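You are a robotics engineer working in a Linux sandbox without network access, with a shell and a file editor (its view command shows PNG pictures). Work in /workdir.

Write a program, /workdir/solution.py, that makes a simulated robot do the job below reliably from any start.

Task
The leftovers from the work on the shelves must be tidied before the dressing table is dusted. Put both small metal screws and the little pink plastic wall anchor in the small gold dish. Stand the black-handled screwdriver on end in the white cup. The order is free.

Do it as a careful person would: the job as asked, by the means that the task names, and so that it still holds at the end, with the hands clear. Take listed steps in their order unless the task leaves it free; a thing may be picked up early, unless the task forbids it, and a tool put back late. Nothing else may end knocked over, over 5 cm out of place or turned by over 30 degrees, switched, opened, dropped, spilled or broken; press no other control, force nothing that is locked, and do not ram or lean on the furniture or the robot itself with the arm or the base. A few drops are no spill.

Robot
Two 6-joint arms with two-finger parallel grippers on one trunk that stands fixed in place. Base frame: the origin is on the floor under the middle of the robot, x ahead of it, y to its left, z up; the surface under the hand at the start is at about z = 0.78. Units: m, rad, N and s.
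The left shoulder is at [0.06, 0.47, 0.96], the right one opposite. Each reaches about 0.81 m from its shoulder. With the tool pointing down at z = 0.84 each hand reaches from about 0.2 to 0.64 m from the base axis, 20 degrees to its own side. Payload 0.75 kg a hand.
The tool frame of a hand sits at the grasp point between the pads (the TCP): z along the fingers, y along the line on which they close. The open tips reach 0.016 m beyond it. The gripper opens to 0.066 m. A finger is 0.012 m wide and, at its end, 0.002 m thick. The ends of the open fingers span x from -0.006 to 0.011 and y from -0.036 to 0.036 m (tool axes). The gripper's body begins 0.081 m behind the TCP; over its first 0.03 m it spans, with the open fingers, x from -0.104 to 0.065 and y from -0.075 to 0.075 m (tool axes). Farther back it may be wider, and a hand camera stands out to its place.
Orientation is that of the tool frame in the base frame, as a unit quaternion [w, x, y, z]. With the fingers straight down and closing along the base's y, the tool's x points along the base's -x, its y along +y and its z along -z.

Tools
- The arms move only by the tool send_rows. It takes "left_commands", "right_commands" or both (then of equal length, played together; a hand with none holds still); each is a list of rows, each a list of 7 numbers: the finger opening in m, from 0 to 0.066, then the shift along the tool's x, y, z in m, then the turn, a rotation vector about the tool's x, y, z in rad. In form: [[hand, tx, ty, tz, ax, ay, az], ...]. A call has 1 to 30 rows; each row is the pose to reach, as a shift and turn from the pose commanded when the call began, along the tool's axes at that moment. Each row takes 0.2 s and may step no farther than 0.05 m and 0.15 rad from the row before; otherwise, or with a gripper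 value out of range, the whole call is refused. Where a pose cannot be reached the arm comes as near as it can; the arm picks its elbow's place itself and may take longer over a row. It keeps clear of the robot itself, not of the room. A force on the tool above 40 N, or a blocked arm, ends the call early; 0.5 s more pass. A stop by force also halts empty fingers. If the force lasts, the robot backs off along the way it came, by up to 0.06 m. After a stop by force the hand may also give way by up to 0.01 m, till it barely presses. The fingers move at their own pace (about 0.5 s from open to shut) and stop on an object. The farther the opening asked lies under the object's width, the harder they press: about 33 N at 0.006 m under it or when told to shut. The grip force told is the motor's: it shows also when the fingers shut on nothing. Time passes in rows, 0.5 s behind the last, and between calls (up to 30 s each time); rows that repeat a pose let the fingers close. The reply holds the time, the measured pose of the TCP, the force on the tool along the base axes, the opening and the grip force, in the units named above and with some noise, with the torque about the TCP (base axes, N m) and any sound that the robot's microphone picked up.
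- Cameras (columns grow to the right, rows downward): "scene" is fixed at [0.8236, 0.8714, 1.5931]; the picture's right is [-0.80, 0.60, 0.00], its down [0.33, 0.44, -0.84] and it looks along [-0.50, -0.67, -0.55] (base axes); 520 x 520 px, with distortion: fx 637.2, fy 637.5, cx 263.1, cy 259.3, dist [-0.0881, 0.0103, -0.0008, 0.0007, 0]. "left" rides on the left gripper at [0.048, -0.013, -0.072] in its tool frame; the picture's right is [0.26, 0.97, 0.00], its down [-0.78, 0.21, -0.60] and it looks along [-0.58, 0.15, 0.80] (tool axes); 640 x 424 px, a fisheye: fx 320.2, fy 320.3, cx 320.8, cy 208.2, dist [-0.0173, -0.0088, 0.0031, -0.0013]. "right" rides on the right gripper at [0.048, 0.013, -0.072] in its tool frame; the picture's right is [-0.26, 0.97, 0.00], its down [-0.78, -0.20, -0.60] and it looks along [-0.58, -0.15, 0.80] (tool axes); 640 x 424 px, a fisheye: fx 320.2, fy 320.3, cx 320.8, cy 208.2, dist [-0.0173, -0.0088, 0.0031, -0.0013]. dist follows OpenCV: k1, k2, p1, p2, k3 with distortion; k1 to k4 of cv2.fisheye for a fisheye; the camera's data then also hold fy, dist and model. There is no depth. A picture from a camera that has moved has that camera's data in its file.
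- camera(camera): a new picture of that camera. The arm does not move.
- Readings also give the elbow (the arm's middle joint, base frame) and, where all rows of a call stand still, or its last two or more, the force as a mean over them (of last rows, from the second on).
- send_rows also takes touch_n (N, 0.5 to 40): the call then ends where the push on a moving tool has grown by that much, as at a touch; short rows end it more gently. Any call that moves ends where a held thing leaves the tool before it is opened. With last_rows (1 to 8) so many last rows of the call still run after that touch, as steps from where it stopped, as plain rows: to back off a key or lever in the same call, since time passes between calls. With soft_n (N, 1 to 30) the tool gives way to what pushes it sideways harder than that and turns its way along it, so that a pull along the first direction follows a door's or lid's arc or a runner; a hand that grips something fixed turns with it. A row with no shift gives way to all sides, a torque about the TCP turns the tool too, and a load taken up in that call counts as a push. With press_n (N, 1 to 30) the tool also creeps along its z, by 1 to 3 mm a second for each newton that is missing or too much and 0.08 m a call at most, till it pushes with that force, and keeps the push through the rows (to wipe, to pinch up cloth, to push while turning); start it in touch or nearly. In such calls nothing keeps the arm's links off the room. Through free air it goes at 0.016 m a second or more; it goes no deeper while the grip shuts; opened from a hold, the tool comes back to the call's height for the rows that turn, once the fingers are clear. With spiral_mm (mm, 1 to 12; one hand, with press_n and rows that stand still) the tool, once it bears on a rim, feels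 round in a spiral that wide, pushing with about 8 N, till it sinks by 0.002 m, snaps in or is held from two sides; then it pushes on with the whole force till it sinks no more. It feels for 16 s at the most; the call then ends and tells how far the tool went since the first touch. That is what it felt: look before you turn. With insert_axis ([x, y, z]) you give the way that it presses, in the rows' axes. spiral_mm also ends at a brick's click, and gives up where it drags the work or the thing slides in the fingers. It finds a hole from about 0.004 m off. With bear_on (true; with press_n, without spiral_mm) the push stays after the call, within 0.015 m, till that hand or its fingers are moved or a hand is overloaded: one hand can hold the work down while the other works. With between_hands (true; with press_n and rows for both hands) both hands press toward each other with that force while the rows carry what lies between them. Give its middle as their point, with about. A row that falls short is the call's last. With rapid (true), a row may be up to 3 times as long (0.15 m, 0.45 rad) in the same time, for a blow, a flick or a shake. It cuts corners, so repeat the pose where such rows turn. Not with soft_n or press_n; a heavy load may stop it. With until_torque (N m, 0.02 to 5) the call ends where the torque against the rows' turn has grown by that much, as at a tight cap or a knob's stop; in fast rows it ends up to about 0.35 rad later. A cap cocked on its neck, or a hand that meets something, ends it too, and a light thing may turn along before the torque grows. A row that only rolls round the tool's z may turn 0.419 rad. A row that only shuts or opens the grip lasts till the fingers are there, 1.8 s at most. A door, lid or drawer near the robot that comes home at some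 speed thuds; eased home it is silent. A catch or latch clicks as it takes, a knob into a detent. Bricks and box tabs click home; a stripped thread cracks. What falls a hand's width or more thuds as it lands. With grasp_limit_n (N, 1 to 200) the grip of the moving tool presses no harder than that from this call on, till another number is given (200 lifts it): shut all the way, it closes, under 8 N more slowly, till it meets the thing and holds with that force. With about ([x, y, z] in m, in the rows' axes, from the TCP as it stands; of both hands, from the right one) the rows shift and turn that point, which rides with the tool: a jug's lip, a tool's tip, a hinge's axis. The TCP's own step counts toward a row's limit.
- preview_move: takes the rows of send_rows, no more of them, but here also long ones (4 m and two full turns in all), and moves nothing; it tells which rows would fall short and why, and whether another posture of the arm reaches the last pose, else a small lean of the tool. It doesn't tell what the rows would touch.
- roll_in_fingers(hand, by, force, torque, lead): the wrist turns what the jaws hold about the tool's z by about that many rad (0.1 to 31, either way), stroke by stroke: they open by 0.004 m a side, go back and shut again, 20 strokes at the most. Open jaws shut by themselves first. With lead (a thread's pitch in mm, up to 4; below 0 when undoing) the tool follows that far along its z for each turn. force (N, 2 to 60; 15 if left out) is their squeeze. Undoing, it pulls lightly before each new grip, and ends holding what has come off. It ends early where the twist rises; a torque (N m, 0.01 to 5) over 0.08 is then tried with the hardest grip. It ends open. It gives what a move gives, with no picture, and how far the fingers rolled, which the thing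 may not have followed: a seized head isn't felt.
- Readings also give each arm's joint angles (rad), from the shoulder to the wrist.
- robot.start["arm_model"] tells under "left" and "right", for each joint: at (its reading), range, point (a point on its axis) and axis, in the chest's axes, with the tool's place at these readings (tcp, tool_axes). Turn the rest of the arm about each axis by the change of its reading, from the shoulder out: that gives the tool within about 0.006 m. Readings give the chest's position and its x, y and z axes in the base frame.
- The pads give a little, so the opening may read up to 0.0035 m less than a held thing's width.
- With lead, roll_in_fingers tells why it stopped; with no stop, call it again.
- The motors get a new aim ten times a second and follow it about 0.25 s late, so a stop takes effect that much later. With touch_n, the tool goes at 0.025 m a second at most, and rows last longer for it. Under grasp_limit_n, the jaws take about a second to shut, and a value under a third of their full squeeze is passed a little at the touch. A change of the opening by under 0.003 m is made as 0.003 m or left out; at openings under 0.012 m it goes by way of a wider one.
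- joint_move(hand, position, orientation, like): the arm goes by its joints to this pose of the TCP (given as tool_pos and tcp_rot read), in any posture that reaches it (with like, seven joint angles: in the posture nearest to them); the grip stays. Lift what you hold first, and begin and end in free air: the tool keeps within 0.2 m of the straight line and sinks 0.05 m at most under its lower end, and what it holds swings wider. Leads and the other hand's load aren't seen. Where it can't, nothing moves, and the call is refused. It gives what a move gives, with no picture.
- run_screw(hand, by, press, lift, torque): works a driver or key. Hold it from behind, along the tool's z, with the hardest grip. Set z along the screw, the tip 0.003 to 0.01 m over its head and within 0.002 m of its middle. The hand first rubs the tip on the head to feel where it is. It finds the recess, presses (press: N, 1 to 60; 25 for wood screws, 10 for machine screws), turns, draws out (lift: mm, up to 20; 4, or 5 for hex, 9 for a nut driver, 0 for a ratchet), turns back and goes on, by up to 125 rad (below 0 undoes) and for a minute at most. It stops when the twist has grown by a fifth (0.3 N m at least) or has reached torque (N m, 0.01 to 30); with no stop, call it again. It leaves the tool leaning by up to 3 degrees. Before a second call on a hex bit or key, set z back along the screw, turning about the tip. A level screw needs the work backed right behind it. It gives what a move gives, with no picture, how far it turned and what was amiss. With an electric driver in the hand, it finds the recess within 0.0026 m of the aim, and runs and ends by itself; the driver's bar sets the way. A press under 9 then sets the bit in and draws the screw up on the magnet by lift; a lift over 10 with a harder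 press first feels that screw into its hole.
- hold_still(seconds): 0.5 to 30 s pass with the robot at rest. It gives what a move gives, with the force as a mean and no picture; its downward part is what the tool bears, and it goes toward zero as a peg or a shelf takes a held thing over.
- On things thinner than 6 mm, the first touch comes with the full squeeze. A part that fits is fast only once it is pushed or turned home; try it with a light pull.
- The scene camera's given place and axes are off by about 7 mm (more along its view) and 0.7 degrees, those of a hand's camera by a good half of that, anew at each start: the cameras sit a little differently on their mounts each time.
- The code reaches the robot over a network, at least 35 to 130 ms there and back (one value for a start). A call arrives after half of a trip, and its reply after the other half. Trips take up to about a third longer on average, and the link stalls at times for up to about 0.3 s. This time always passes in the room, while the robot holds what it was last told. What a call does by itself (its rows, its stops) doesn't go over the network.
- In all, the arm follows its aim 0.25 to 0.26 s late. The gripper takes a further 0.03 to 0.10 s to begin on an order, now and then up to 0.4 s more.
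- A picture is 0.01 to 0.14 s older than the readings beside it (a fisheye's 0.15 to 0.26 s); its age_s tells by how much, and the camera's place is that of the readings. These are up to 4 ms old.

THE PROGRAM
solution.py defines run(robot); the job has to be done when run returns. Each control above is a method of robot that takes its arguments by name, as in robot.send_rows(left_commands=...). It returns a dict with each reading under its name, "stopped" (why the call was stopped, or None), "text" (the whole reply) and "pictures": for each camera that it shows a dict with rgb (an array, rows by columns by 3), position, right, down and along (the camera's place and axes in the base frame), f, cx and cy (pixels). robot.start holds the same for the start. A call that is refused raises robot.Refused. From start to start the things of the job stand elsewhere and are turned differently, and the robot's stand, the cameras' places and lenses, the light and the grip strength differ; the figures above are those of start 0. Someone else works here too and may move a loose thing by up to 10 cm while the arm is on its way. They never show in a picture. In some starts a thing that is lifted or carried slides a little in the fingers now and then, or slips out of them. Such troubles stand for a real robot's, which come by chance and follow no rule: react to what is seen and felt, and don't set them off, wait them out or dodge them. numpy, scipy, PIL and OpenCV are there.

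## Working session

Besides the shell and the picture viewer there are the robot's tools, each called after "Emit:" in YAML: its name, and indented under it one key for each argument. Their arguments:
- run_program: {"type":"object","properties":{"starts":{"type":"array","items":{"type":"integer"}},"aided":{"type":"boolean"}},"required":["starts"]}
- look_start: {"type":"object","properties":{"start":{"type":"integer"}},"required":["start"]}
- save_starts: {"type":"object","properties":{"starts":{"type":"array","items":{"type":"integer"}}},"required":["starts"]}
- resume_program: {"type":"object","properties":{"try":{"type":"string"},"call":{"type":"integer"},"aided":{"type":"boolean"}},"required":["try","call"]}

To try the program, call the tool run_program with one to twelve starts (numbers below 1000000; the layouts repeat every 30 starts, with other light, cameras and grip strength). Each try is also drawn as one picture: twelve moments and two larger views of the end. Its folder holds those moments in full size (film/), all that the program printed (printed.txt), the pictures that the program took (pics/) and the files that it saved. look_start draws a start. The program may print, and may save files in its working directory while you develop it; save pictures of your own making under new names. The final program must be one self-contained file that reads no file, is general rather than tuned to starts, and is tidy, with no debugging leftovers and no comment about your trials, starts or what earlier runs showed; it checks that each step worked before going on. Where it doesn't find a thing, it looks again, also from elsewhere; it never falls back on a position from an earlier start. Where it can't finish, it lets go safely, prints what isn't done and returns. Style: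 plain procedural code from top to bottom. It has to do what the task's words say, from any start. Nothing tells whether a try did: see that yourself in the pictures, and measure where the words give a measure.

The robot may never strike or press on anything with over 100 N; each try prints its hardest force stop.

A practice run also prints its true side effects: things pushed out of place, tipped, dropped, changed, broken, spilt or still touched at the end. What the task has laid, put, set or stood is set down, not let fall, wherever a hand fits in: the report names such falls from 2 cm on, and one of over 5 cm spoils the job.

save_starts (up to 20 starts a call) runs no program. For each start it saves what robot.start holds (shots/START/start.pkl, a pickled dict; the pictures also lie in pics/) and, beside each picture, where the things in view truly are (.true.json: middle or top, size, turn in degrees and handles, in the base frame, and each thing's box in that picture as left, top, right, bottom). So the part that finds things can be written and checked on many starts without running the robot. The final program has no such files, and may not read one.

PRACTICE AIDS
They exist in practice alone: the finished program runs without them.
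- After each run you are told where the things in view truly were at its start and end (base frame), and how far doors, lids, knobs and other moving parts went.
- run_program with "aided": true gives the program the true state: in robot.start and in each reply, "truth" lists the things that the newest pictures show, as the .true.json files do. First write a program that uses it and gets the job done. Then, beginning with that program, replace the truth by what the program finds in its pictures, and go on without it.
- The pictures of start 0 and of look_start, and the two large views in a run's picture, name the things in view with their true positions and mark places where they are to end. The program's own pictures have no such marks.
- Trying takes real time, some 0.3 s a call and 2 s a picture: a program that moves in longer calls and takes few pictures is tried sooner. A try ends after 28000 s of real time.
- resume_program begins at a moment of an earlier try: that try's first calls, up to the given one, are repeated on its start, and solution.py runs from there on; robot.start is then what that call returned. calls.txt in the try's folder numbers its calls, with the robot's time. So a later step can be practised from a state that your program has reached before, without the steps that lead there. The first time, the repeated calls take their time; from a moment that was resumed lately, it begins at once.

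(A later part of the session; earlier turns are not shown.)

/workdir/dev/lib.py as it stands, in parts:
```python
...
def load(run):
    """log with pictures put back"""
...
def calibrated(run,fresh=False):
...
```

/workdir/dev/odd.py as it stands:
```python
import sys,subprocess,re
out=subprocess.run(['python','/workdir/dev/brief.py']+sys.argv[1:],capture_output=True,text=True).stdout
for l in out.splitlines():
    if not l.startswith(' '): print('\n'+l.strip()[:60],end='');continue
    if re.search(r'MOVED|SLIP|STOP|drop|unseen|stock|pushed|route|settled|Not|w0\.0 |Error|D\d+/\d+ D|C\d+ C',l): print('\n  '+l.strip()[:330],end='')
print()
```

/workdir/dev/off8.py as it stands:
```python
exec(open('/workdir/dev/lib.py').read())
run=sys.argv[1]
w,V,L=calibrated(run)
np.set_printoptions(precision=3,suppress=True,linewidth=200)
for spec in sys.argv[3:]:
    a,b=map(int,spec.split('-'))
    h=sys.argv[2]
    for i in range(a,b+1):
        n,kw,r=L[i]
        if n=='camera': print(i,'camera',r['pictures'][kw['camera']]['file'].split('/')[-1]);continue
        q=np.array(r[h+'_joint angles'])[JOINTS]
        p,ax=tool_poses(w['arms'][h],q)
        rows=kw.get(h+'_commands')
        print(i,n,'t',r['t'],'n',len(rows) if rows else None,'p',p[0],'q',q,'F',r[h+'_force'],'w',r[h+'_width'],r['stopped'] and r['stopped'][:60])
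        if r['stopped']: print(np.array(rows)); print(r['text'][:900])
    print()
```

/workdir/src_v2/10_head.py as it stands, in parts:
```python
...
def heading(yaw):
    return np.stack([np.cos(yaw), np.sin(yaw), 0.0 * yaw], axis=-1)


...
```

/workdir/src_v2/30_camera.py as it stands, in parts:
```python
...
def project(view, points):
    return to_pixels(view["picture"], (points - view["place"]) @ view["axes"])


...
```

Emit:
run_program:
  starts: [106,107,108,109,110,111,112,113,114,115,116,117]

```text
start 106: the program ran to its end; ended at 319 s after 233 calls; force stops 0; side effects: none; picture: runs/018_start106/film.png
truly, at the start (base frame, m): wood screw middle [0.333, 0.085, 0.784], turned 98.0 degrees; gilt dish middle [0.415, 0.258, 0.792], turned -52.0 degrees; wood screw middle [0.383, 0.075, 0.784], turned -105.0 degrees; wall anchor middle [0.412, -0.09, 0.783], turned -65.0 degrees; screwdriver middle [0.454, -0.006, 0.79], turned -85.0 degrees; brush cup middle [0.475, -0.235, 0.833], turned 143.0 degrees; polish cap middle [0.58, -0.03, 0.821], turned 90.0 degrees; lipstick cap middle [0.59, 0.13, 0.83], turned 90.0 degrees; lipstick middle [0.59, 0.13, 0.814], turned 90.0 degrees; nail polish middle [0.58, -0.03, 0.805], turned 90.0 degrees; makeup brush middle [0.64, -0.12, 0.796], turned -180.0 degrees; lipstick cap middle [0.64, 0.05, 0.83], turned 90.0 degrees; makeup brush middle [0.64, -0.18, 0.796], turned 176.0 degrees
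truly, at the end (base frame, m): wood screw middle [0.406, 0.249, 0.788], turned 136.0 degrees; gilt dish middle [0.415, 0.258, 0.792], turned -52.0 degrees; wood screw middle [0.425, 0.265, 0.788], turned -57.0 degrees; wall anchor middle [0.415, 0.255, 0.787], turned 122.0 degrees; screwdriver middle [0.475, -0.225, 0.861], turned -76.0 degrees; brush cup middle [0.476, -0.235, 0.833], turned 143.0 degrees
truly, parts that move: middle table drawer slides from 0 (shut) to 330 (open) mm: 0 at the start, 0 to 0 on the way, 0 at the end; left table drawer slides from 0 (shut) to 330 (open) mm: 0 at the start, 0 to 0 on the way, 0 at the end; powder compact lid turns from 0 (shut) to 115 (open) degrees: -0 at the start, -0 to -0 on the way, -0 at the end

start 107: the program ran to its end; ended at 315 s after 224 calls; force stops 0; side effects: none; picture: runs/018_start107/film.png
truly, at the start (base frame, m): wood screw middle [0.259, 0.097, 0.784], turned 135.0 degrees; gilt dish middle [0.341, 0.226, 0.792], turned 123.0 degrees; wood screw middle [0.487, 0.078, 0.784], turned -141.0 degrees; wall anchor middle [0.287, -0.031, 0.783], turned -4.0 degrees; screwdriver middle [0.403, 0.016, 0.79], turned 80.0 degrees; brush cup middle [0.408, -0.16, 0.833], turned -53.0 degrees; lipstick cap middle [0.54, 0.18, 0.83], turned 90.0 degrees; polish cap middle [0.53, 0.02, 0.821], turned 90.0 degrees; lipstick middle [0.54, 0.18, 0.814], turned 90.0 degrees; lipstick cap middle [0.59, 0.1, 0.83], turned 90.0 degrees; nail polish middle [0.53, 0.02, 0.805], turned 90.0 degrees; lipstick middle [0.59, 0.1, 0.814], turned 90.0 degrees; makeup brush middle [0.59, -0.07, 0.796], turned -180.0 degrees; makeup brush middle [0.59, -0.13, 0.796], turned 176.0 degrees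; lipstick cap middle [0.65, 0.21, 0.83], turned 90.0 degrees; polish cap middle [0.62, 0.0, 0.821], turned 110.0 degrees
truly, at the end (base frame, m): wood screw middle [0.328, 0.226, 0.788], turned 93.0 degrees; gilt dish middle [0.341, 0.224, 0.792], turned 122.0 degrees; wood screw middle [0.351, 0.22, 0.788], turned -107.0 degrees; wall anchor middle [0.34, 0.223, 0.787], turned 75.0 degrees; screwdriver middle [0.407, -0.149, 0.861], turned -80.0 degrees; brush cup middle [0.408, -0.16, 0.833], turned -53.0 degrees; bead bracelet middle [0.283, 0.853, 0.99], turned 90.0 degrees
truly, parts that move: middle table drawer slides from 0 (shut) to 330 (open) mm: 0 at the start, 0 to 0 on the way, 0 at the end; powder compact lid turns from 0 (shut) to 115 (open) degrees: -0 at the start, -0 to -0 on the way, -0 at the end; soap pump slides from 0 (shut) to 13 (open) mm: -0 at the start, -0 to -0 on the way, -0 at the end

start 108: the program ran to its end; ended at 345 s after 255 calls; force stops 1, the hardest at 40 N; side effects: none; picture: runs/018_start108/film.png
truly, at the start (base frame, m): wood screw middle [0.384, 0.071, 0.784], turned 121.0 degrees; gilt dish middle [0.338, 0.272, 0.792], turned 54.0 degrees; wood screw middle [0.515, 0.037, 0.784], turned 103.0 degrees; wall anchor middle [0.395, 0.033, 0.783], turned -164.0 degrees; screwdriver middle [0.471, -0.166, 0.79], turned -85.0 degrees; brush cup middle [0.345, -0.208, 0.833], turned 12.0 degrees; polish cap middle [0.53, -0.03, 0.821], turned 90.0 degrees; nail polish middle [0.53, -0.03, 0.805], turned 90.0 degrees; makeup brush middle [0.59, -0.18, 0.796], turned 176.0 degrees; makeup brush middle [0.59, -0.12, 0.796], turned -180.0 degrees; lipstick cap middle [0.54,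 0.13, 0.83], turned 90.0 degrees; polish cap middle [0.62, -0.05, 0.821], turned 110.0 degrees; lipstick middle [0.54, 0.13, 0.814], turned 90.0 degrees; lipstick cap middle [0.59, 0.05, 0.83], turned 90.0 degrees; nail polish middle [0.62, -0.05, 0.805], turned 110.0 degrees; middle table drawer middle [0.419, -0.051, 0.671], slid to 0.0 (shut 0.0, open 0.33)
truly, at the end (base frame, m): wood screw middle [0.339, 0.273, 0.786], turned 46.0 degrees; gilt dish middle [0.338, 0.272, 0.792], turned 54.0 degrees; wood screw middle [0.349, 0.263, 0.787], turned 43.0 degrees; wall anchor middle [0.327, 0.278, 0.787], turned -122.0 degrees; screwdriver middle [0.346, -0.198, 0.861], turned -95.0 degrees; brush cup middle [0.345, -0.208, 0.833], turned 12.0 degrees
truly, parts that move: middle table drawer slides from 0 (shut) to 330 (open) mm: 0 at the start, 0 to 0 on the way, 0 at the end; glass cleaner trigger turns from 0 (shut) to 20 (open) degrees: -0 at the start, -0 to -0 on the way, -0 at the end; soap pump slides from 0 (shut) to 13 (open) mm: -0 at the start, -0 to -0 on the way, -0 at the end

start 109: the program ran to its end; ended at 303 s after 225 calls; force stops 0; side effects: none; picture: runs/018_start109/film.png
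truly, at the start (base frame, m): wood screw middle [0.314, 0.035, 0.784], turned 95.0 degrees; gilt dish middle [0.341, 0.248, 0.792], turned 137.0 degrees; wood screw middle [0.474, 0.087, 0.784], turned 23.0 degrees; wall anchor middle [0.46, 0.128, 0.783], turned -17.0 degrees; screwdriver middle [0.433, -0.11, 0.79], turned -14.0 degrees; brush cup middle [0.398, -0.298, 0.833], turned 138.0 degrees; polish cap middle [0.58, -0.03, 0.821], turned 90.0 degrees; lipstick cap middle [0.59, 0.13, 0.83], turned 90.0 degrees; nail polish middle [0.58, -0.03, 0.805], turned 90.0 degrees; lipstick middle [0.59, 0.13, 0.814], turned 90.0 degrees; makeup brush middle [0.64, -0.12, 0.796], turned -180.0 degrees; lipstick cap middle [0.64, 0.05, 0.83], turned 90.0 degrees; makeup brush middle [0.64, -0.18, 0.796], turned 176.0 degrees; middle table drawer middle [0.469, -0.051, 0.671], slid to 0.0 (shut 0.0, open 0.33)
truly, at the end (base frame, m): wood screw middle [0.334, 0.254, 0.787], turned 61.0 degrees; gilt dish middle [0.341, 0.248, 0.792], turned 137.0 degrees; wood screw middle [0.35, 0.241, 0.788], turned 45.0 degrees; wall anchor middle [0.344, 0.248, 0.787], turned 46.0 degrees; screwdriver middle [0.396, -0.287, 0.862], turned -89.0 degrees; brush cup middle [0.398, -0.298, 0.833], turned 138.0 degrees
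truly, parts that move: middle table drawer slides from 0 (shut) to 330 (open) mm: 0 at the start, 0 to 0 on the way, 0 at the end; soap pump slides from 0 (shut) to 13 (open) mm: -0 at the start, -0 to -0 on the way, -0 at the end

start 110: the program ran to its end; ended at 322 s after 221 calls; force stops 0; side effects: none; picture: runs/018_start110/film.png
truly, at the start (base frame, m): wood screw middle [0.391, 0.167, 0.784], turned -67.0 degrees; gilt dish middle [0.46, 0.297, 0.792], turned -41.0 degrees; wood screw middle [0.488, 0.194, 0.784], turned -23.0 degrees; wall anchor middle [0.289, 0.141, 0.783], turned 2.0 degrees; screwdriver middle [0.283, -0.047, 0.79], turned -168.0 degrees; brush cup middle [0.261, -0.26, 0.833], turned 151.0 degrees; polish cap middle [0.53, -0.03, 0.821], turned 90.0 degrees; lipstick cap middle [0.54, 0.13, 0.83], turned 90.0 degrees; nail polish middle [0.53, -0.03, 0.805], turned 90.0 degrees; lipstick middle [0.54, 0.13, 0.814], turned 90.0 degrees; makeup brush middle [0.59, -0.12, 0.796], turned -180.0 degrees; lipstick cap middle [0.59, 0.05, 0.83], turned 90.0 degrees; makeup brush middle [0.59, -0.18, 0.796], turned 176.0 degrees; polish cap middle [0.62, -0.05, 0.821], turned 110.0 degrees; lipstick middle [0.59, 0.05, 0.814], turned 90.0 degrees; middle table drawer middle [0.419, -0.051, 0.671], slid to 0.0 (shut 0.0, open 0.33)
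truly, at the end (base frame, m): wood screw middle [0.464, 0.309, 0.788], turned -15.0 degrees; gilt dish middle [0.459, 0.297, 0.792], turned -40.0 degrees; wood screw middle [0.46, 0.285, 0.788], turned 5.0 degrees; wall anchor middle [0.459, 0.297, 0.787], turned -1.0 degrees; screwdriver middle [0.266, -0.269, 0.862], turned 110.0 degrees; brush cup middle [0.261, -0.26, 0.833], turned 151.0 degrees
truly, parts that move: middle table drawer slides from 0 (shut) to 330 (open) mm: 0 at the start, 0 to 0 on the way, 0 at the end; glass cleaner trigger turns from 0 (shut) to 20 (open) degrees: -0 at the start, -0 to -0 on the way, -0 at the end; left table drawer slides from 0 (shut) to 330 (open) mm: 0 at the start, 0 to 0 on the way, 0 at the end; soap pump slides from 0 (shut) to 13 (open) mm: -0 at the start, -0 to -0 on the way, -0 at the end; powder compact lid turns from 0 (shut) to 115 (open) degrees: -0 at the start, -0 to -0 on the way, -0 at the end

start 111: the program ran to its end; ended at 305 s after 231 calls; force stops 0; side effects: none; picture: runs/018_start111/film.png
truly, at the start (base frame, m): wood screw middle [0.284, 0.12, 0.784], turned -154.0 degrees; gilt dish middle [0.29, 0.291, 0.792], turned 91.0 degrees; wood screw middle [0.491, 0.244, 0.784], turned 45.0 degrees; wall anchor middle [0.438, 0.055, 0.783], turned -11.0 degrees; screwdriver middle [0.472, -0.209, 0.79], turned -88.0 degrees; brush cup middle [0.359, -0.073, 0.833], turned 131.0 degrees; lipstick cap middle [0.54, 0.18, 0.83], turned 90.0 degrees; polish cap middle [0.53, 0.02, 0.821], turned 90.0 degrees; lipstick middle [0.54, 0.18, 0.814], turned 90.0 degrees; nail polish middle [0.53, 0.02, 0.805], turned 90.0 degrees; lipstick cap middle [0.59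, 0.1, 0.83], turned 90.0 degrees; makeup brush middle [0.59, -0.07, 0.796], turned -180.0 degrees; makeup brush middle [0.59, -0.13, 0.796], turned 176.0 degrees; lipstick middle [0.59, 0.1, 0.814], turned 90.0 degrees; polish cap middle [0.62, 0.0, 0.821], turned 110.0 degrees; lipstick cap middle [0.65, 0.21, 0.83], turned 90.0 degrees
truly, at the end (base frame, m): wood screw middle [0.289, 0.303, 0.788], turned 180.0 degrees; gilt dish middle [0.29, 0.291, 0.792], turned 91.0 degrees; wood screw middle [0.287, 0.28, 0.788], turned -13.0 degrees; wall anchor middle [0.286, 0.292, 0.787], turned -14.0 degrees; screwdriver middle [0.36, -0.063, 0.861], turned -88.0 degrees; brush cup middle [0.359, -0.073, 0.833], turned 131.0 degrees; bead bracelet middle [0.283, 0.853, 0.99], turned 90.0 degrees
truly, parts that move: middle table drawer slides from 0 (shut) to 330 (open) mm: 0 at the start, 0 to 0 on the way, 0 at the end; glass cleaner trigger turns from 0 (shut) to 20 (open) degrees: -0 at the start, -0 to -0 on the way, -0 at the end; soap pump slides from 0 (shut) to 13 (open) mm: -0 at the start, -0 to -0 on the way, -0 at the end

start 112: the program ran to its end; ended at 277 s after 201 calls; force stops 0; side effects: none; picture: runs/018_start112/film.png
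truly, at the start (base frame, m): wood screw middle [0.365, 0.12, 0.784], turned 6.0 degrees; gilt dish middle [0.379, 0.323, 0.792], turned -71.0 degrees; wood screw middle [0.408, 0.159, 0.784], turned -62.0 degrees; wall anchor middle [0.277, -0.027, 0.783], turned 12.0 degrees; screwdriver middle [0.464, -0.092, 0.79], turned -89.0 degrees; brush cup middle [0.323, -0.12, 0.833], turned 145.0 degrees; polish cap middle [0.53, 0.02, 0.821], turned 90.0 degrees; lipstick cap middle [0.54, 0.18, 0.83], turned 90.0 degrees; nail polish middle [0.53, 0.02, 0.805], turned 90.0 degrees; lipstick middle [0.54, 0.18, 0.814], turned 90.0 degrees; makeup brush middle [0.59, -0.07, 0.796], turned -180.0 degrees; makeup brush middle [0.59, -0.13, 0.796], turned 176.0 degrees; lipstick cap middle [0.59, 0.1, 0.83], turned 90.0 degrees; polish cap middle [0.62, 0.0, 0.821], turned 110.0 degrees; lipstick middle [0.59, 0.1, 0.814], turned 90.0 degrees; nail polish middle [0.62, 0.0, 0.805], turned 110.0 degrees
truly, at the end (base frame, m): wood screw middle [0.368, 0.32, 0.788], turned 107.0 degrees; gilt dish middle [0.379, 0.323, 0.792], turned -71.0 degrees; wood screw middle [0.39, 0.328, 0.788], turned -58.0 degrees; wall anchor middle [0.378, 0.326, 0.787], turned 103.0 degrees; screwdriver middle [0.285, -0.156, 0.861], turned -99.0 degrees; brush cup middle [0.285, -0.167, 0.833], turned 149.0 degrees
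truly, parts that move: middle table drawer slides from 0 (shut) to 330 (open) mm: 0 at the start, 0 to 0 on the way, 0 at the end; soap pump slides from 0 (shut) to 13 (open) mm: -0 at the start, -0 to -0 on the way, -0 at the end

start 113: the program ran to its end; ended at 320 s after 231 calls; force stops 0; side effects: none; picture: runs/018_start113/film.png
truly, at the start (base frame, m): wood screw middle [0.319, 0.113, 0.784], turned 70.0 degrees; gilt dish middle [0.352, 0.234, 0.792], turned -36.0 degrees; wood screw middle [0.466, 0.102, 0.784], turned -145.0 degrees; wall anchor middle [0.32, -0.055, 0.783], turned 145.0 degrees; screwdriver middle [0.436, -0.008, 0.79], turned -53.0 degrees; brush cup middle [0.352, -0.199, 0.833], turned -41.0 degrees; lipstick cap middle [0.54, 0.13, 0.83], turned 90.0 degrees; polish cap middle [0.53, -0.03, 0.821], turned 90.0 degrees; lipstick middle [0.54, 0.13, 0.814], turned 90.0 degrees; nail polish middle [0.53, -0.03, 0.805], turned 90.0 degrees; makeup brush middle [0.59, -0.12, 0.796], turned -180.0 degrees; makeup brush middle [0.59, -0.18, 0.796], turned 176.0 degrees; lipstick cap middle [0.59, 0.05, 0.83], turned 90.0 degrees; polish cap middle [0.62, -0.05, 0.821], turned 110.0 degrees; lipstick middle [0.59, 0.05, 0.814], turned 90.0 degrees; lipstick cap middle [0.65, 0.16, 0.83], turned 90.0 degrees
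truly, at the end (base frame, m): wood screw middle [0.344, 0.241, 0.788], turned 46.0 degrees; gilt dish middle [0.352, 0.234, 0.792], turned -36.0 degrees; wood screw middle [0.356, 0.225, 0.788], turned -148.0 degrees; wall anchor middle [0.353, 0.234, 0.787], turned -134.0 degrees; screwdriver middle [0.351, -0.188, 0.862], turned -91.0 degrees; brush cup middle [0.352, -0.199, 0.833], turned -41.0 degrees; bead bracelet middle [0.283, 0.803, 0.99], turned 90.0 degrees; bead bracelet middle [0.283, 0.817, 0.99], turned 90.0 degrees
truly, parts that move: middle table drawer slides from 0 (shut) to 330 (open) mm: 0 at the start, 0 to 0 on the way, 0 at the end; glass cleaner trigger turns from 0 (shut) to 20 (open) degrees: -0 at the start, -0 to -0 on the way, -0 at the end; soap pump slides from 0 (shut) to 13 (open) mm: -0 at the start, -0 to -0 on the way, -0 at the end

start 114: the program ran to its end; ended at 303 s after 221 calls; force stops 0; side effects: none; picture: runs/018_start114/film.png
truly, at the start (base frame, m): wood screw middle [0.297, 0.171, 0.784], turned -128.0 degrees; gilt dish middle [0.271, 0.279, 0.792], turned -134.0 degrees; wood screw middle [0.496, 0.256, 0.784], turned -74.0 degrees; wall anchor middle [0.373, -0.065, 0.783], turned -96.0 degrees; screwdriver middle [0.366, 0.058, 0.79], turned 53.0 degrees; brush cup middle [0.455, -0.239, 0.833], turned -157.0 degrees; lipstick cap middle [0.54, 0.18, 0.83], turned 90.0 degrees; lipstick middle [0.54, 0.18, 0.814], turned 90.0 degrees; polish cap middle [0.53, 0.02, 0.821], turned 90.0 degrees; lipstick cap middle [0.59, 0.1, 0.83], turned 90.0 degrees; nail polish middle [0.53, 0.02, 0.805], turned 90.0 degrees; makeup brush middle [0.59, -0.07, 0.796], turned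 -180.0 degrees; lipstick middle [0.59, 0.1, 0.814], turned 90.0 degrees; lipstick cap middle [0.65, 0.21, 0.83], turned 90.0 degrees; makeup brush middle [0.59, -0.13, 0.796], turned 176.0 degrees; lipstick middle [0.65, 0.21, 0.814], turned 90.0 degrees
truly, at the end (base frame, m): wood screw middle [0.267, 0.291, 0.787], turned 34.0 degrees; gilt dish middle [0.273, 0.279, 0.792], turned -135.0 degrees; wood screw middle [0.284, 0.27, 0.787], turned -116.0 degrees; wall anchor middle [0.273, 0.281, 0.787], turned -135.0 degrees; screwdriver middle [0.448, -0.231, 0.862], turned -60.0 degrees; brush cup middle [0.455, -0.239, 0.833], turned -157.0 degrees; bead bracelet middle [0.283, 0.853, 0.99], turned 90.0 degrees
truly, parts that move: middle table drawer slides from 0 (shut) to 330 (open) mm: 0 at the start, 0 to 0 on the way, 0 at the end; soap pump slides from 0 (shut) to 13 (open) mm: -0 at the start, -0 to -0 on the way, -0 at the end

start 115: the program ran to its end; ended at 351 s after 252 calls; force stops 0; side effects: none; picture: runs/018_start115/film.png
truly, at the start (base frame, m): wood screw middle [0.515, 0.115, 0.784], turned -60.0 degrees; gilt dish middle [0.444, 0.25, 0.792], turned 37.0 degrees; wood screw middle [0.57, 0.001, 0.784], turned -171.0 degrees; wall anchor middle [0.491, -0.072, 0.783], turned 164.0 degrees; screwdriver middle [0.41, -0.211, 0.79], turned -92.0 degrees; brush cup middle [0.314, -0.196, 0.833], turned 127.0 degrees; polish cap middle [0.58, -0.08, 0.821], turned 90.0 degrees; nail polish middle [0.58, -0.08, 0.805], turned 90.0 degrees; lipstick cap middle [0.59, 0.08, 0.83], turned 90.0 degrees; makeup brush middle [0.64, -0.17, 0.796], turned -180.0 degrees; lipstick middle [0.59, 0.08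, 0.814], turned 90.0 degrees; middle table drawer middle [0.469, -0.101, 0.671], slid to 0.0 (shut 0.0, open 0.33)
truly, at the end (base frame, m): wood screw middle [0.435, 0.255, 0.788], turned -119.0 degrees; gilt dish middle [0.444, 0.25, 0.792], turned 37.0 degrees; wood screw middle [0.449, 0.245, 0.787], turned -140.0 degrees; wall anchor middle [0.441, 0.246, 0.787], turned -134.0 degrees; screwdriver middle [0.316, -0.186, 0.861], turned -92.0 degrees; brush cup middle [0.314, -0.196, 0.833], turned 127.0 degrees
truly, parts that move: middle table drawer slides from 0 (shut) to 330 (open) mm: 0 at the start, 0 to 0 on the way, 0 at the end; left table drawer slides from 0 (shut) to 330 (open) mm: 0 at the start, 0 to 0 on the way, 0 at the end; powder compact lid turns from 0 (shut) to 115 (open) degrees: -0 at the start, -0 to -0 on the way, -0 at the end

start 116: the program ran to its end; ended at 317 s after 234 calls; force stops 0; side effects: none; picture: runs/018_start116/film.png
truly, at the start (base frame, m): wood screw middle [0.336, 0.016, 0.784], turned 96.0 degrees; gilt dish middle [0.384, 0.224, 0.792], turned 28.0 degrees; wood screw middle [0.423, 0.083, 0.784], turned 91.0 degrees; wall anchor middle [0.288, 0.089, 0.783], turned 103.0 degrees; screwdriver middle [0.285, -0.134, 0.79], turned 179.0 degrees; brush cup middle [0.443, -0.372, 0.833], turned 13.0 degrees; polish cap middle [0.53, -0.08, 0.821], turned 90.0 degrees; makeup brush middle [0.59, -0.23, 0.796], turned 176.0 degrees; makeup brush middle [0.59, -0.17, 0.796], turned -180.0 degrees; nail polish middle [0.53, -0.08, 0.805], turned 90.0 degrees; lipstick cap middle [0.54, 0.08, 0.83], turned 90.0 degrees; polish cap middle [0.62, -0.1, 0.821], turned 110.0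 degrees; lipstick middle [0.54, 0.08, 0.814], turned 90.0 degrees; nail polish middle [0.62, -0.1, 0.805], turned 110.0 degrees; lipstick cap middle [0.59, 0.0, 0.83], turned 90.0 degrees; lipstick middle [0.59, 0.0, 0.814], turned 90.0 degrees
truly, at the end (base frame, m): wood screw middle [0.376, 0.217, 0.787], turned 133.0 degrees; gilt dish middle [0.384, 0.223, 0.792], turned 28.0 degrees; wood screw middle [0.391, 0.227, 0.787], turned 116.0 degrees; wall anchor middle [0.383, 0.224, 0.787], turned 120.0 degrees; screwdriver middle [0.442, -0.383, 0.862], turned 74.0 degrees; brush cup middle [0.443, -0.372, 0.833], turned 13.0 degrees
truly, parts that move: middle table drawer slides from 0 (shut) to 330 (open) mm: 0 at the start, 0 to 0 on the way, 0 at the end; soap pump slides from 0 (shut) to 13 (open) mm: -0 at the start, -0 to -0 on the way, -0 at the end

start 117: the program ran to its end; ended at 399 s after 287 calls; force stops 1, the hardest at 44 N; side effects: brush cup was pushed out of place; picture: runs/018_start117/film.png
truly, at the start (base frame, m): wood screw middle [0.445, 0.082, 0.784], turned 10.0 degrees; gilt dish middle [0.285, 0.14, 0.792], turned 1.0 degrees; wood screw middle [0.475, 0.042, 0.784], turned 19.0 degrees; wall anchor middle [0.279, 0.067, 0.783], turned 12.0 degrees; screwdriver middle [0.397, -0.037, 0.79], turned 15.0 degrees; brush cup middle [0.434, -0.17, 0.833], turned -117.0 degrees; polish cap middle [0.53, -0.03, 0.821], turned 90.0 degrees; lipstick cap middle [0.54, 0.13, 0.83], turned 90.0 degrees; nail polish middle [0.53, -0.03, 0.805], turned 90.0 degrees; lipstick middle [0.54, 0.13, 0.814], turned 90.0 degrees; makeup brush middle [0.59, -0.12, 0.796], turned -180.0 degrees; lipstick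 cap middle [0.59, 0.05, 0.83], turned 90.0 degrees; makeup brush middle [0.59, -0.18, 0.796], turned 176.0 degrees; polish cap middle [0.62, -0.05, 0.821], turned 110.0 degrees; lipstick middle [0.59, 0.05, 0.814], turned 90.0 degrees; middle table drawer middle [0.419, -0.051, 0.671], slid to 0.0 (shut 0.0, open 0.33)
truly, at the end (base frame, m): wood screw middle [0.273, 0.141, 0.788], turned 84.0 degrees; gilt dish middle [0.284, 0.14, 0.792], turned 1.0 degrees; wood screw middle [0.295, 0.133, 0.788], turned 56.0 degrees; wall anchor middle [0.285, 0.141, 0.787], turned 72.0 degrees; screwdriver middle [0.374, -0.134, 0.862], turned -76.0 degrees; brush cup middle [0.374, -0.145, 0.833], turned -102.0 degrees
truly, parts that move: middle table drawer slides from 0 (shut) to 330 (open) mm: 0 at the start, 0 to 0 on the way, 0 at the end; left table drawer slides from 0 (shut) to 330 (open) mm: 0 at the start, 0 to 0 on the way, 0 at the end; glass cleaner trigger turns from 0 (shut) to 20 (open) degrees: -0 at the start, -0 to -0 on the way, -0 at the end; soap pump slides from 0 (shut) to 13 (open) mm: -0 at the start, -0 to -0 on the way, -0 at the end
```

```bash
cd /workdir; python dev/odd.py 018; awk '$1>=160' runs/018_start117/notes.txt | grep -v 'choice\|settled' | cut -c1-200
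```

```text
018_start106 50 stock d8 c8 d9 s7 s7 a6
018_start107 50 stock d9 c5 d5 s11 s6 a8
  50 SCREW LEFT g0,16,0,0.0 58 MOVED screw T [67.1, 66.1] g0,32,0,-0.005 dz2.1 w0.0026 r0.00/0.14/0 D151/0
018_start108 50 stock d6 c4 d8 s12 s7 a8
  95 SCREW LEFT g0,0,0,0.0 99 unseen screw 103 unseen screw 106 MOVED screw T [81.1, -15.3] g0,8,0,0.0 w0.0026 129 SLIP dropF 135 MOVED screw T [10.9, -23.5]
  201 DRIVER RIGHT g0,20,-9,-0.02 220 STOP  hand): the force on the tool  dz2.9 w0.0226 h1.00/0.16 r0.43/0.43/1 h1.00/0.12 in-4.8 C687
018_start109 50 stock d8 c4 d6 s8 s7 a5
  132 ANCHOR LEFT g0,0,0,0.0 138 unseen anchor 142 MOVED anchor T [-90.3, 28.4] g0,0,0,0.0 w0.0058 r0.46/0.49/0 D354/150
018_start110 50 stock d9 c3 d8 s9 s5 a8
018_start111 50 stock d4 c6 d6 s9 s4 a8
018_start112 50 stock d7 c5 d9 s5 s5 a7
  150 DRIVER RIGHT 154 MOVED cup T [-39.3, -46.4] g0,5,-9,-0.012 w0.0225 h1.00/0.13 r0.60/0.60/2 h1.00/0.12 in-4.1 C618
018_start113 50 stock d8 c3 d7 s8 s7 a8
018_start114 50 stock d5 c7 d7 s8 s6 a6
  50 SCREW LEFT g0,0,0,0.0 57 unseen screw 61 MOVED screw T [-34.5, -87.0] g0,8,0,0.0 w0.0025 r0.42/0.42/1 D147/0
018_start115 50 stock d9 c4 d4 s13 s9 a10
  50 SCREW LEFT g-10,48,5,0.0 58 unseen screw g-10,40,5,-0.005 67 unseen screw w0.0023 r0.32/0.39/1 D147/0
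  142 ANCHOR LEFT g0,40,5,0.0 146 unseen anchor g0,40,5,0.0 157 unseen anchor dz2.7 w0.0057 r0.33/0.39/1 D375/159
018_start116 50 stock d8 c3 d5 s9 s8 a8
  50 SCREW LEFT g0,0,0,0.0 58 unseen screw 62 unseen screw 65 MOVED screw T [-92.5, 8.6] g30,-16,5,0.0 w0.0024 r0.43/0.43/2 D127/0
018_start117 50 stock d7 c7 d6 s9 s8 a6
  176 DRIVER RIGHT g0,20,0,-0.012 w0.0229 h1.00/0.15 r0.00/0.42/0 212 unseen cup r0.00/0.40/0 215 unseen cup r0.00/0.40/0 217 unseen cup 226 STOP  hand): the force on the tool  dropT 232 MOVED cup F [-60.0, 25.9]
161 follow dish True [0.288  0.1382 0.804 ] [ 1.1  2.6 -0.7] 0.0
168 no touch [-2.0, -1.3, 0.5, -2.0, -1.9] [0.0, 5.7, 5.2, 4.6, 2.4, 4.0]
170 rim dish 0.4167 0.4444 0.002
172 route left 0.14 0.0148 [0.0348 0.0818]
176 follow dish True [0.2879 0.1385 0.804 ] [ 0.6  0.  -0.5] 0.0
176 dish areas 331 158 2451
176 line 80
176 line 80
176 line 6
176 grasp right driver [ 0. 20.  0.] -0.012
176 ==== driver right
176 route left 0.14 0.0628 [0.0828 0.1616]
177 route right 0.14 0.078 [0.1579 0.098 ]
180 follow cup True [ 0.4388 -0.1692  0.885 ] [ 0.1  0.6 -0.4] 0.0
180 grasp right driver [ 0. 20.  0.] -0.012
180 route right 0.14 0.0227 [0.0961 0.0427]
185 follow driver True [ 0.3622 -0.0472  0.7915] [ 2.9  1.9 -0.2] -0.5
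200 touch [0.1, 0.3, -1.2, -0.8, -3.3, 0.3, -1.7, 0.2, -0.6] [0.0, 4.7, 5.2, 6.4, 3.0, 5.3, 2.5, 8.8, 11.2, 12.2]
201 at grasp [ 2.4 -0.9  0.5]
202 closed 0.0229 32.8
204 handle 1.0 0.15052836
205 cup plan [290.  20.] [0.4282 0.5022 1.5784 0.9156 1.2171 1.1979]
205 stop [ 0.3  -0.02  0.83] -60.0 0.1264 0.1264
205 route right 0.05 -0.0001 [0.0209 0.0201]
207 route right 0.23 -0.0006 [0.0204 0.035 ]
212 rim cup 0.0 0.4167 0.0
212 not seen cup []
212 cup plan [290.  20.] [0.4282 0.5022 1.5784 0.9156 1.2171 1.1979]
212 route right 0.05 0.0138 [0.0338 0.035 ]
215 rim cup 0.0 0.4028 0.0
215 not seen cup []
215 cup plan [290.  20.] [0.4282 0.5022 1.5784 0.9156 1.2171 1.1979]
215 route right 0.05 0.015 [0.0357 0.035 ]
217 rim cup 0.0 0.4028 0.0
217 not seen cup []
217 route right 0.21 -0.0009 [0.0357 0.04  ]
226 STOPPED send_rows stopped in row 2 (right hand): the force on the tool passed its limit at 44 N (the readings are from after the stop); the commanded pose is now the measured one
226 dropped or laid True [ 0.3282 -0.0586  0.8135]
228 route right 0.14 0.0262 [0.0462 0.1179]
232 follow driver True [ 0.3338 -0.0497  0.7915] [-2.1  4.6  0.4] 12.1
232 follow cup False [ 0.3791 -0.1435  0.885 ] [-60.   25.9   0.4] 0.0
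232 grasp right driver [  0. -10.   9.] -0.004
232 ==== driver right
232 route right 0.14 0.0608 [0.0808 0.1084]
235 follow cup True [ 0.379  -0.1439  0.885 ] [ 0.  -0.2  0.2] 0.0
235 grasp right driver [ 0. 25.  9.] -0.02
235 route right 0.14 0.003 [0.1079 0.01  ]
240 follow driver True [ 0.3337 -0.0481  0.7915] [-0.4  1.2 -0.7] -1.0
248 touch [-3.2, -1.6, -1.5, -0.4, -0.1, 0.0] [0.0, 4.5, 5.6, 4.1, 7.6, 9.7, 11.4]
249 at grasp [-0.8  0.8 -0. ]
250 closed 0.0227 33.6
252 handle 1.0 0.21140802
253 cup plan [280.  20.] [0.5833 0.2981 1.8288 0.9222 0.9349 1.385 ]
253 stop [ 0.33 -0.02  0.83] -60.0 0.1338 0.1031
253 route right 0.05 0.0038 [0.0238 0.0305]
254 route right 0.25 0.0034 [0.0315 0.035 ]
259 rim cup 0.4028 0.4028 0.0007
259 handle 1.0 0.10661953
277 touch [-2.9, -2.2, -0.0, -2.4, -2.4, -2.2, -0.8, -3.4, 0.9, -1.7, -0.3, -0.1, -0.6, 0.5, 0.1] [0.0, -3.9, 3.8, 5.0, 1.0, 4.7, 4.2, 4.9, 2.4, 0.8, 6.5, 6.6, 5.5, 6.1, 8.9, 11.7]
278 in cup [0.7 0.7 0.7]
283 route right 0.14 0.0168 [0.0421 0.0395]
286 follow cup True [ 0.3779 -0.1445  0.885 ] [-0.7 -0.6 -0.3] 0.0
286 cup area 654
286 route right 0.14 0.0201 [0.0401 0.1616]
287 cpu 28.1714
```

View /workdir/runs/018_start117/film.png

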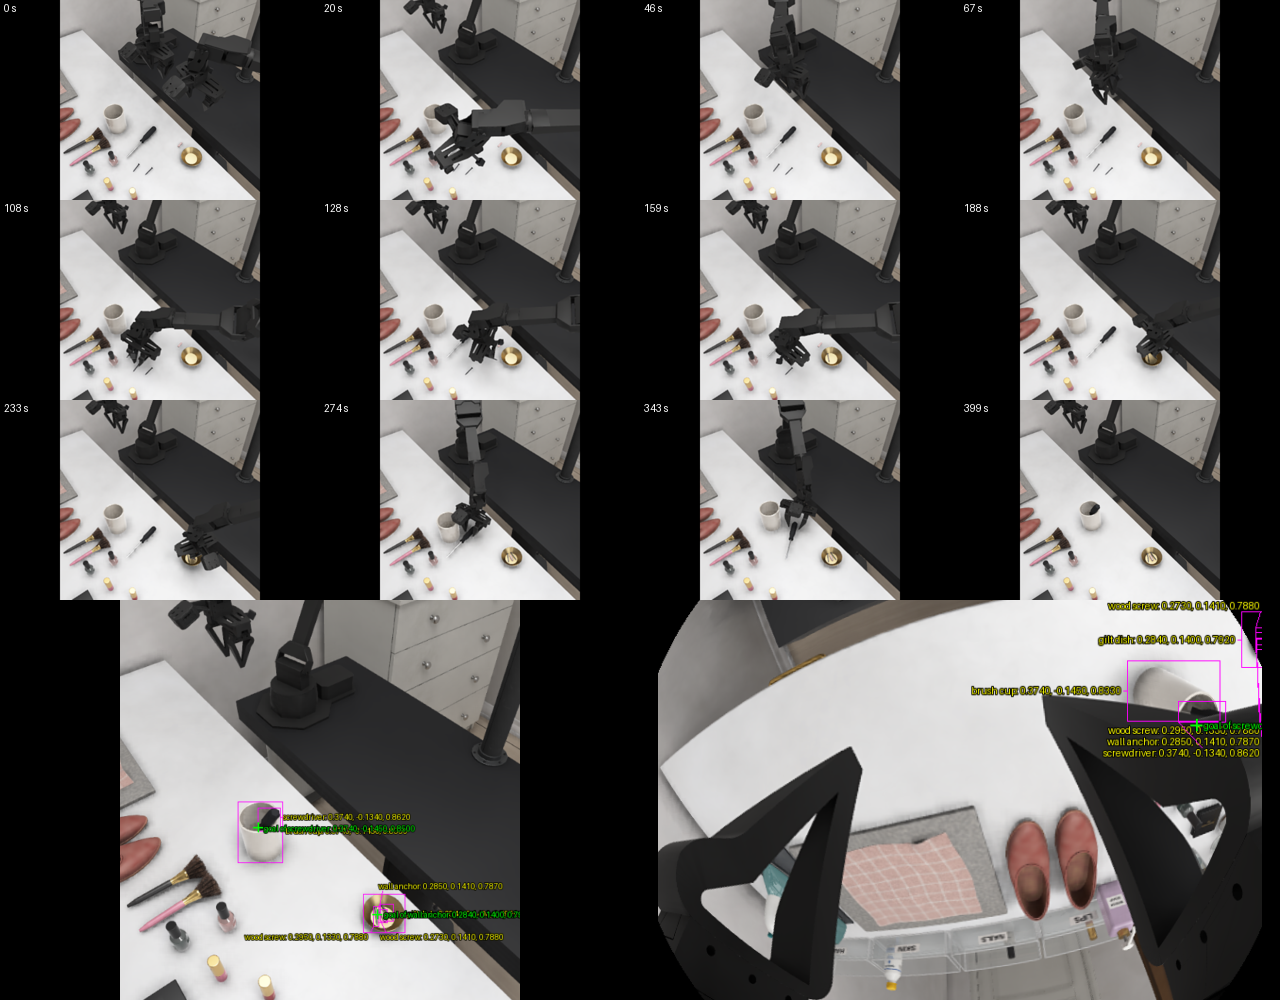

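Emit:
run_program:
  starts: [117]
  aided: true

```text
start 117: the program ran to its end; ended at 329 s after 236 calls; force stops 0; side effects: none; picture: runs/019_start117/film.png
truly, at the start (base frame, m): wood screw middle [0.445, 0.082, 0.784], turned 10.0 degrees; gilt dish middle [0.285, 0.14, 0.792], turned 1.0 degrees; wood screw middle [0.475, 0.042, 0.784], turned 19.0 degrees; wall anchor middle [0.279, 0.067, 0.783], turned 12.0 degrees; screwdriver middle [0.397, -0.037, 0.79], turned 15.0 degrees; brush cup middle [0.434, -0.17, 0.833], turned -117.0 degrees; polish cap middle [0.53, -0.03, 0.821], turned 90.0 degrees; lipstick cap middle [0.54, 0.13, 0.83], turned 90.0 degrees; nail polish middle [0.53, -0.03, 0.805], turned 90.0 degrees; lipstick middle [0.54, 0.13, 0.814], turned 90.0 degrees; makeup brush middle [0.59, -0.12, 0.796], turned -180.0 degrees; lipstick cap middle [0.59, 0.05, 0.83], turned 90.0 degrees; makeup brush middle [0.59, -0.18, 0.796], turned 176.0 degrees; polish cap middle [0.62, -0.05, 0.821], turned 110.0 degrees; lipstick middle [0.59, 0.05, 0.814], turned 90.0 degrees; middle table drawer middle [0.419, -0.051, 0.671], slid to 0.0 (shut 0.0, open 0.33)
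truly, at the end (base frame, m): wood screw middle [0.274, 0.14, 0.788], turned 92.0 degrees; gilt dish middle [0.285, 0.14, 0.792], turned 1.0 degrees; wood screw middle [0.294, 0.134, 0.788], turned 60.0 degrees; wall anchor middle [0.285, 0.14, 0.787], turned 75.0 degrees; screwdriver middle [0.433, -0.158, 0.862], turned -67.0 degrees; brush cup middle [0.434, -0.17, 0.833], turned -117.0 degrees
truly, parts that move: middle table drawer slides from 0 (shut) to 330 (open) mm: 0 at the start, 0 to 0 on the way, 0 at the end; left table drawer slides from 0 (shut) to 330 (open) mm: 0 at the start, 0 to 0 on the way, 0 at the end; soap pump slides from 0 (shut) to 13 (open) mm: -0 at the start, -0 to -0 on the way, -0 at the end
```

```bash
cd /workdir; python dev/off8.py 018_start117 right 200-227 2>&1 | grep '^[0-9]' | cut -c1-200; ls runs/018_start117/film; python - <<'EOF'
exec(open('/workdir/dev/lib.py').read())
def note(*a): pass
w,V,L=calibrated('018_start117')
ims=[]
for c in (185,204,212,232):
    v=min(V,key=lambda v:abs(v['call']-c)); im=v['picture']['rgb'][...,::-1].copy()
    for ctr,col in (((0.4388,-0.1692),(0,0,255)),((0.379,-0.1439),(0,200,0))):
        for z in (0.78,0.885):
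            ring=np.array([*ctr,z])+0.04*heading(np.arange(0,6.3,0.2))
            for p in project(v,ring): cv2.circle(im,tuple(int(a) for a in p),1,col,-1)
    ims.append(im)
cv2.imwrite('view/a.png',np.vstack([np.hstack(ims[:2]),np.hstack(ims[2:])]))
EOF
```

```text
200 send_rows t 280.4 n 2 p [ 0.352 -0.051  0.798] q [ 1.073  0.623  1.62  -0.433  0.698  1.072] F [2.6, -4.6, 12.2] w 0.0427 None
201 send_rows t 281.4 n 2 p [ 0.353 -0.051  0.798] q [ 1.073  0.623  1.618 -0.433  0.7    1.075] F [0.0, -9.3, 10.0] w 0.0427 None
202 send_rows t 282.8 n 3 p [ 0.352 -0.052  0.799] q [ 1.072  0.621  1.618 -0.428  0.707  1.077] F [-2.2, -12.2, 11.2] w 0.0229 None
203 hold_still t 283.9 n None p [ 0.352 -0.052  0.799] q [ 1.072  0.621  1.618 -0.426  0.707  1.077] F [-1.0, -11.6, 9.4] w 0.0229 None
204 camera 235_right.png
205 send_rows t 285.3 n 3 p [ 0.344 -0.05   0.819] q [ 1.084  0.579  1.609 -0.386  0.766  1.051] F [1.4, -0.2, -9.5] w 0.0229 None
206 send_rows t 286.9 n 2 p [ 0.344 -0.051  0.83 ] q [ 1.084  0.555  1.607 -0.375  0.791  1.035] F [1.0, -0.3, -10.5] w 0.0229 None
207 send_rows t 289.5 n 10 p [ 0.301 -0.019  0.836] q [ 1.215  0.768  1.189 -0.356  1.33   2.084] F [-5.4, -18.4, 0.4] w 0.0231 None
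208 send_rows t 292.2 n 10 p [ 0.292 -0.032  1.002] q [ 1.222  0.6    0.925 -0.349  1.761  1.963] F [0.8, 1.1, -7.8] w 0.0231 None
209 send_rows t 293.2 n 2 p [ 0.293 -0.036  1.012] q [ 1.216  0.571  0.941 -0.347  1.759  1.96 ] F [7.8, 26.1, 5.1] w 0.0231 None
210 send_rows t 296.5 n 13 p [ 0.427 -0.132  1.056] q [0.447 0.375 1.323 0.85  1.449 1.518] F [19.1, 9.7, 1.7] w 0.0231 None
211 hold_still t 297.6 n None p [ 0.428 -0.132  1.056] q [0.445 0.375 1.325 0.855 1.447 1.517] F [18.6, 9.2, 1.4] w 0.0231 None
212 camera 244_right.png
213 send_rows t 299.1 n 2 p [ 0.425 -0.129  1.057] q [0.457 0.365 1.332 0.845 1.433 1.529] F [17.7, 7.4, 0.7] w 0.0231 None
214 hold_still t 300.2 n None p [ 0.424 -0.129  1.057] q [0.459 0.363 1.332 0.841 1.433 1.529] F [16.2, 7.6, -0.2] w 0.0231 None
215 camera 247_right.png
216 hold_still t 301.6 n None p [ 0.424 -0.129  1.057] q [0.459 0.363 1.332 0.841 1.431 1.529] F [15.7, 6.4, 0.1] w 0.0231 None
217 camera 249_right.png
218 send_rows t 306.7 n 20 p [ 0.325 -0.059  0.994] q [ 1.094  0.258  1.506 -0.26   1.105  0.628] F [9.0, 17.8, 1.6] w 0.0231 None
219 send_rows t 309.3 n 10 p [ 0.332 -0.061  0.84 ] q [ 1.075  0.459  1.749 -0.344  0.656  0.744] F [0.9, 2.5, 5.4] w 0.0231 None
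220 send_rows t 310.4 n 2 p [ 0.328 -0.061  0.837] q [ 1.077  0.461  1.758 -0.33   0.649  0.737] F [1.1, 1.5, 3.9] w 0.0231 None
221 send_rows t 311.8 n 4 p [ 0.327 -0.062  0.814] q [ 1.082  0.506  1.777 -0.374  0.588  0.792] F [0.6, 1.5, 13.6] w 0.0231 None
222 send_rows t 312.8 n 2 p [ 0.328 -0.057  0.815] q [ 1.084  0.51   1.765 -0.374  0.583  0.796] F [-10.0, -12.3, 18.6] w 0.0231 None
223 send_rows t 314.0 n 2 p [ 0.326 -0.06   0.813] q [ 1.084  0.508  1.775 -0.374  0.581  0.778] F [-5.1, -1.2, 23.4] w 0.0229 None
224 send_rows t 315.0 n 2 p [ 0.327 -0.059  0.814] q [ 1.084  0.508  1.772 -0.372  0.583  0.785] F [-13.6, -17.5, 26.8] w 0.0229 None
225 send_rows t 316.1 n 2 p [ 0.329 -0.059  0.814] q [ 1.08   0.51   1.77  -0.372  0.581  0.798] F [-15.0, -14.8, 31.2] w 0.0229 None
226 send_rows t 317.4 n 2 p [ 0.328 -0.059  0.814] q [ 1.084  0.511  1.768 -0.382  0.585  0.808] F [1.4, 0.9, -0.1] w 0.0229 stopped in row 2 (right hand): the force on the tool passed 
227 send_rows t 318.9 n 3 p [ 0.328 -0.059  0.814] q [ 1.082  0.511  1.768 -0.372  0.588  0.794] F [-2.9, -2.9, 0.3] w 0.0389 None
00_0s.png
01_20s.png
02_46s.png
03_67s.png
04_108s.png
05_128s.png
06_159s.png
07_188s.png
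08_233s.png
09_274s.png
10_343s.png
11_399s.png
```

View /workdir/view/a.png

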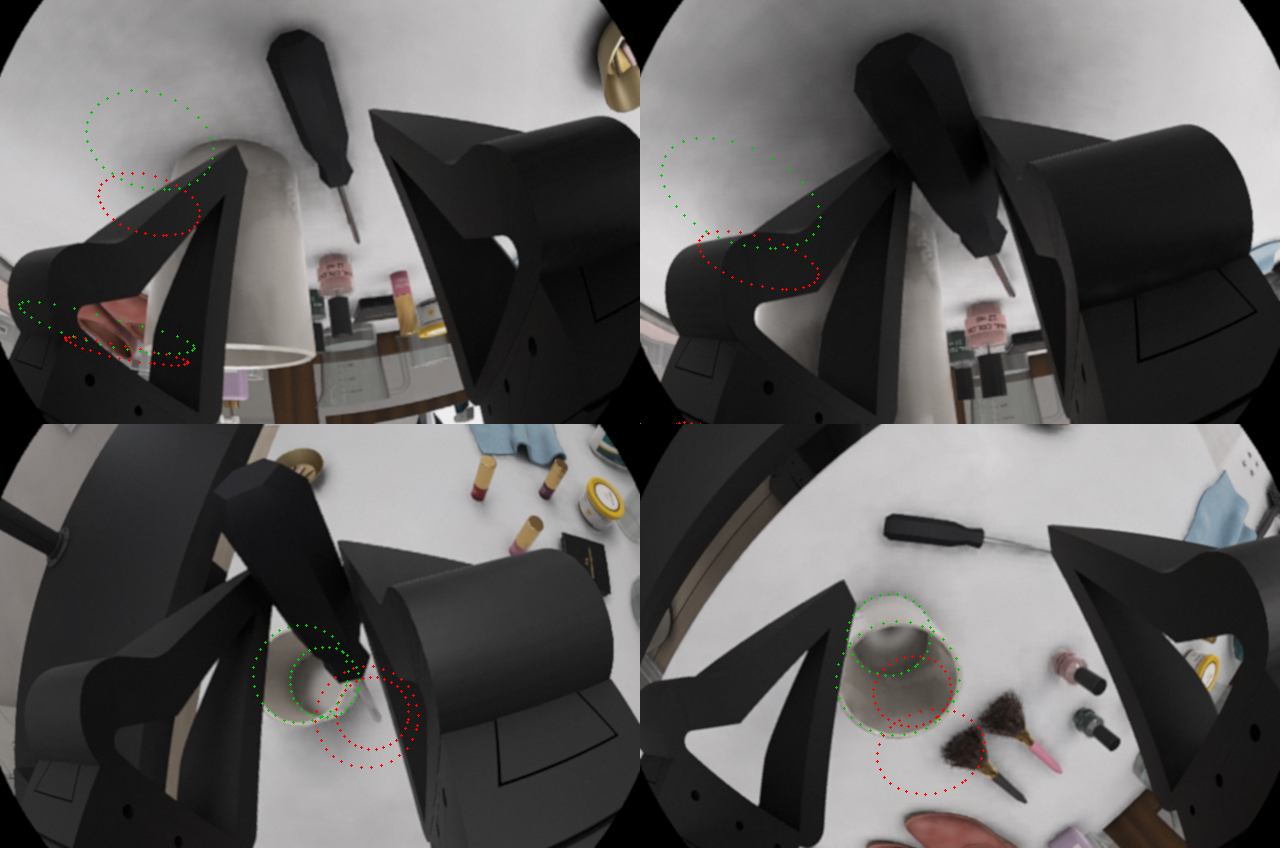

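```bash
cd /workdir; ls runs/018_start117 | head -20; cat > dev/slips.py <<'EOF'
import glob,pickle,numpy as np,re
np.set_printoptions(precision=3,suppress=True)
for d in sorted(glob.glob('/workdir/runs/0*')):
    try: L=[e for e in pickle.load(open(d+'/log.pkl','rb')) if e[0]!='note']
    except Exception: continue
    for i,(n,kw,r) in enumerate(L):
        if r.get('stopped') and 'held thing' in r['stopped']:
            h='left' if 'left_commands' in kw else 'right'
            j=i
            while j>0 and not (L[j][0]=='send_rows' and L[j][1].get(h+'_commands',[[1]])[0][0]>0.001): j-=1
            j+=1
            P=np.array([e[2][h+'_tool_pos'] for e in L[j:i+1] if h+'_tool_pos' in e[2]])
            picks=sum(1 for k in range(1,j+1) if L[k][0]=='send_rows' and len(L[k][1].get('left_commands',L[k][1].get('right_commands')))==3 and not np.any(L[k][1].get('left_commands',L[k][1].get('right_commands'))))
            print(d.split('/')[-1],i,h,'w',L[j][2][h+'_width'],'pick#',picks,'dt %.1f'%(r['t']-L[j][2]['t']),'rise %.3f'%(P[-1,2]-P[0,2]),'flat %.3f'%np.linalg.norm((P[-1]-P[0])[:2]))
EOF
python dev/slips.py; grep -il "fall\|fell\|dropp" runs/*/*.txt | grep -v notes | head
```

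```text
arms.pkl
calls.txt
drives.pkl
film
film.png
log.pkl
notes.txt
pics
printed.txt
solution.py
runs/003_start0/printed.txtTraceback (most recent call last):
  File "/workdir/dev/slips.py", line 6, in <module>
    for i,(n,kw,r) in enumerate(L):
          ^^^^^^^^
ValueError: not enough values to unpack (expected 3, got 2)
```

```bash
cd /workdir; sed -i "s#runs/0\*')#runs/0*')[:0]+glob.glob('/workdir/runs/009*')+glob.glob('/workdir/runs/0[1-9]*')#" dev/slips.py; python dev/slips.py; grep -c "dropped or laid False" runs/0{09,1}*/notes.txt | grep -v ':0'
```

```text
010_start66 257 right w 0.0227 pick# 5 dt 6.2 rise 0.096 flat 0.002
010_start66 341 right w 0.0227 pick# 7 dt 3.2 rise 0.133 flat 0.011
010_start67 81 left w 0.0213 pick# 0 dt 9.1 rise 0.051 flat 0.158
010_start67 238 right w 0.0227 pick# 4 dt 2.5 rise 0.063 flat 0.145
010_start78 111 left w 0.0208 pick# 1 dt 7.9 rise 0.056 flat 0.195
011_start67 111 left w 0.0025 pick# 2 dt 5.9 rise 0.033 flat 0.073
011_start67 171 left w 0.0025 pick# 4 dt 4.8 rise 0.049 flat 0.070
011_start80 75 left w 0.0026 pick# 1 dt 4.8 rise 0.053 flat 0.098
011_start80 189 right w 0.0227 pick# 4 dt 3.6 rise 0.024 flat 0.003
012_start83 75 left w 0.0022 pick# 1 dt 8.8 rise 0.049 flat 0.147
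012_start83 212 left w 0.0022 pick# 5 dt 5.1 rise 0.057 flat 0.108
012_start84 140 left w 0.0072 pick# 3 dt 1.6 rise -0.002 flat 0.011
018_start108 129 left w 0.0026 pick# 2 dt 5.1 rise 0.037 flat 0.051
runs/010_start66/notes.txt:2
runs/010_start67/notes.txt:2
runs/010_start78/notes.txt:1
runs/011_start67/notes.txt:2
runs/011_start80/notes.txt:2
runs/012_start83/notes.txt:2
runs/012_start84/notes.txt:2
runs/013_start86/notes.txt:3
runs/013_start87/notes.txt:3
runs/013_start88/notes.txt:3
runs/013_start89/notes.txt:3
runs/014_start86/notes.txt:1
runs/014_start88/notes.txt:1
runs/014_start89/notes.txt:1
runs/014_start90/notes.txt:1
runs/014_start91/notes.txt:1
runs/015_start88/notes.txt:3
runs/015_start90/notes.txt:3
runs/015_start91/notes.txt:4
runs/016_start92/notes.txt:1
runs/016_start93/notes.txt:1
runs/018_start108/notes.txt:1
```

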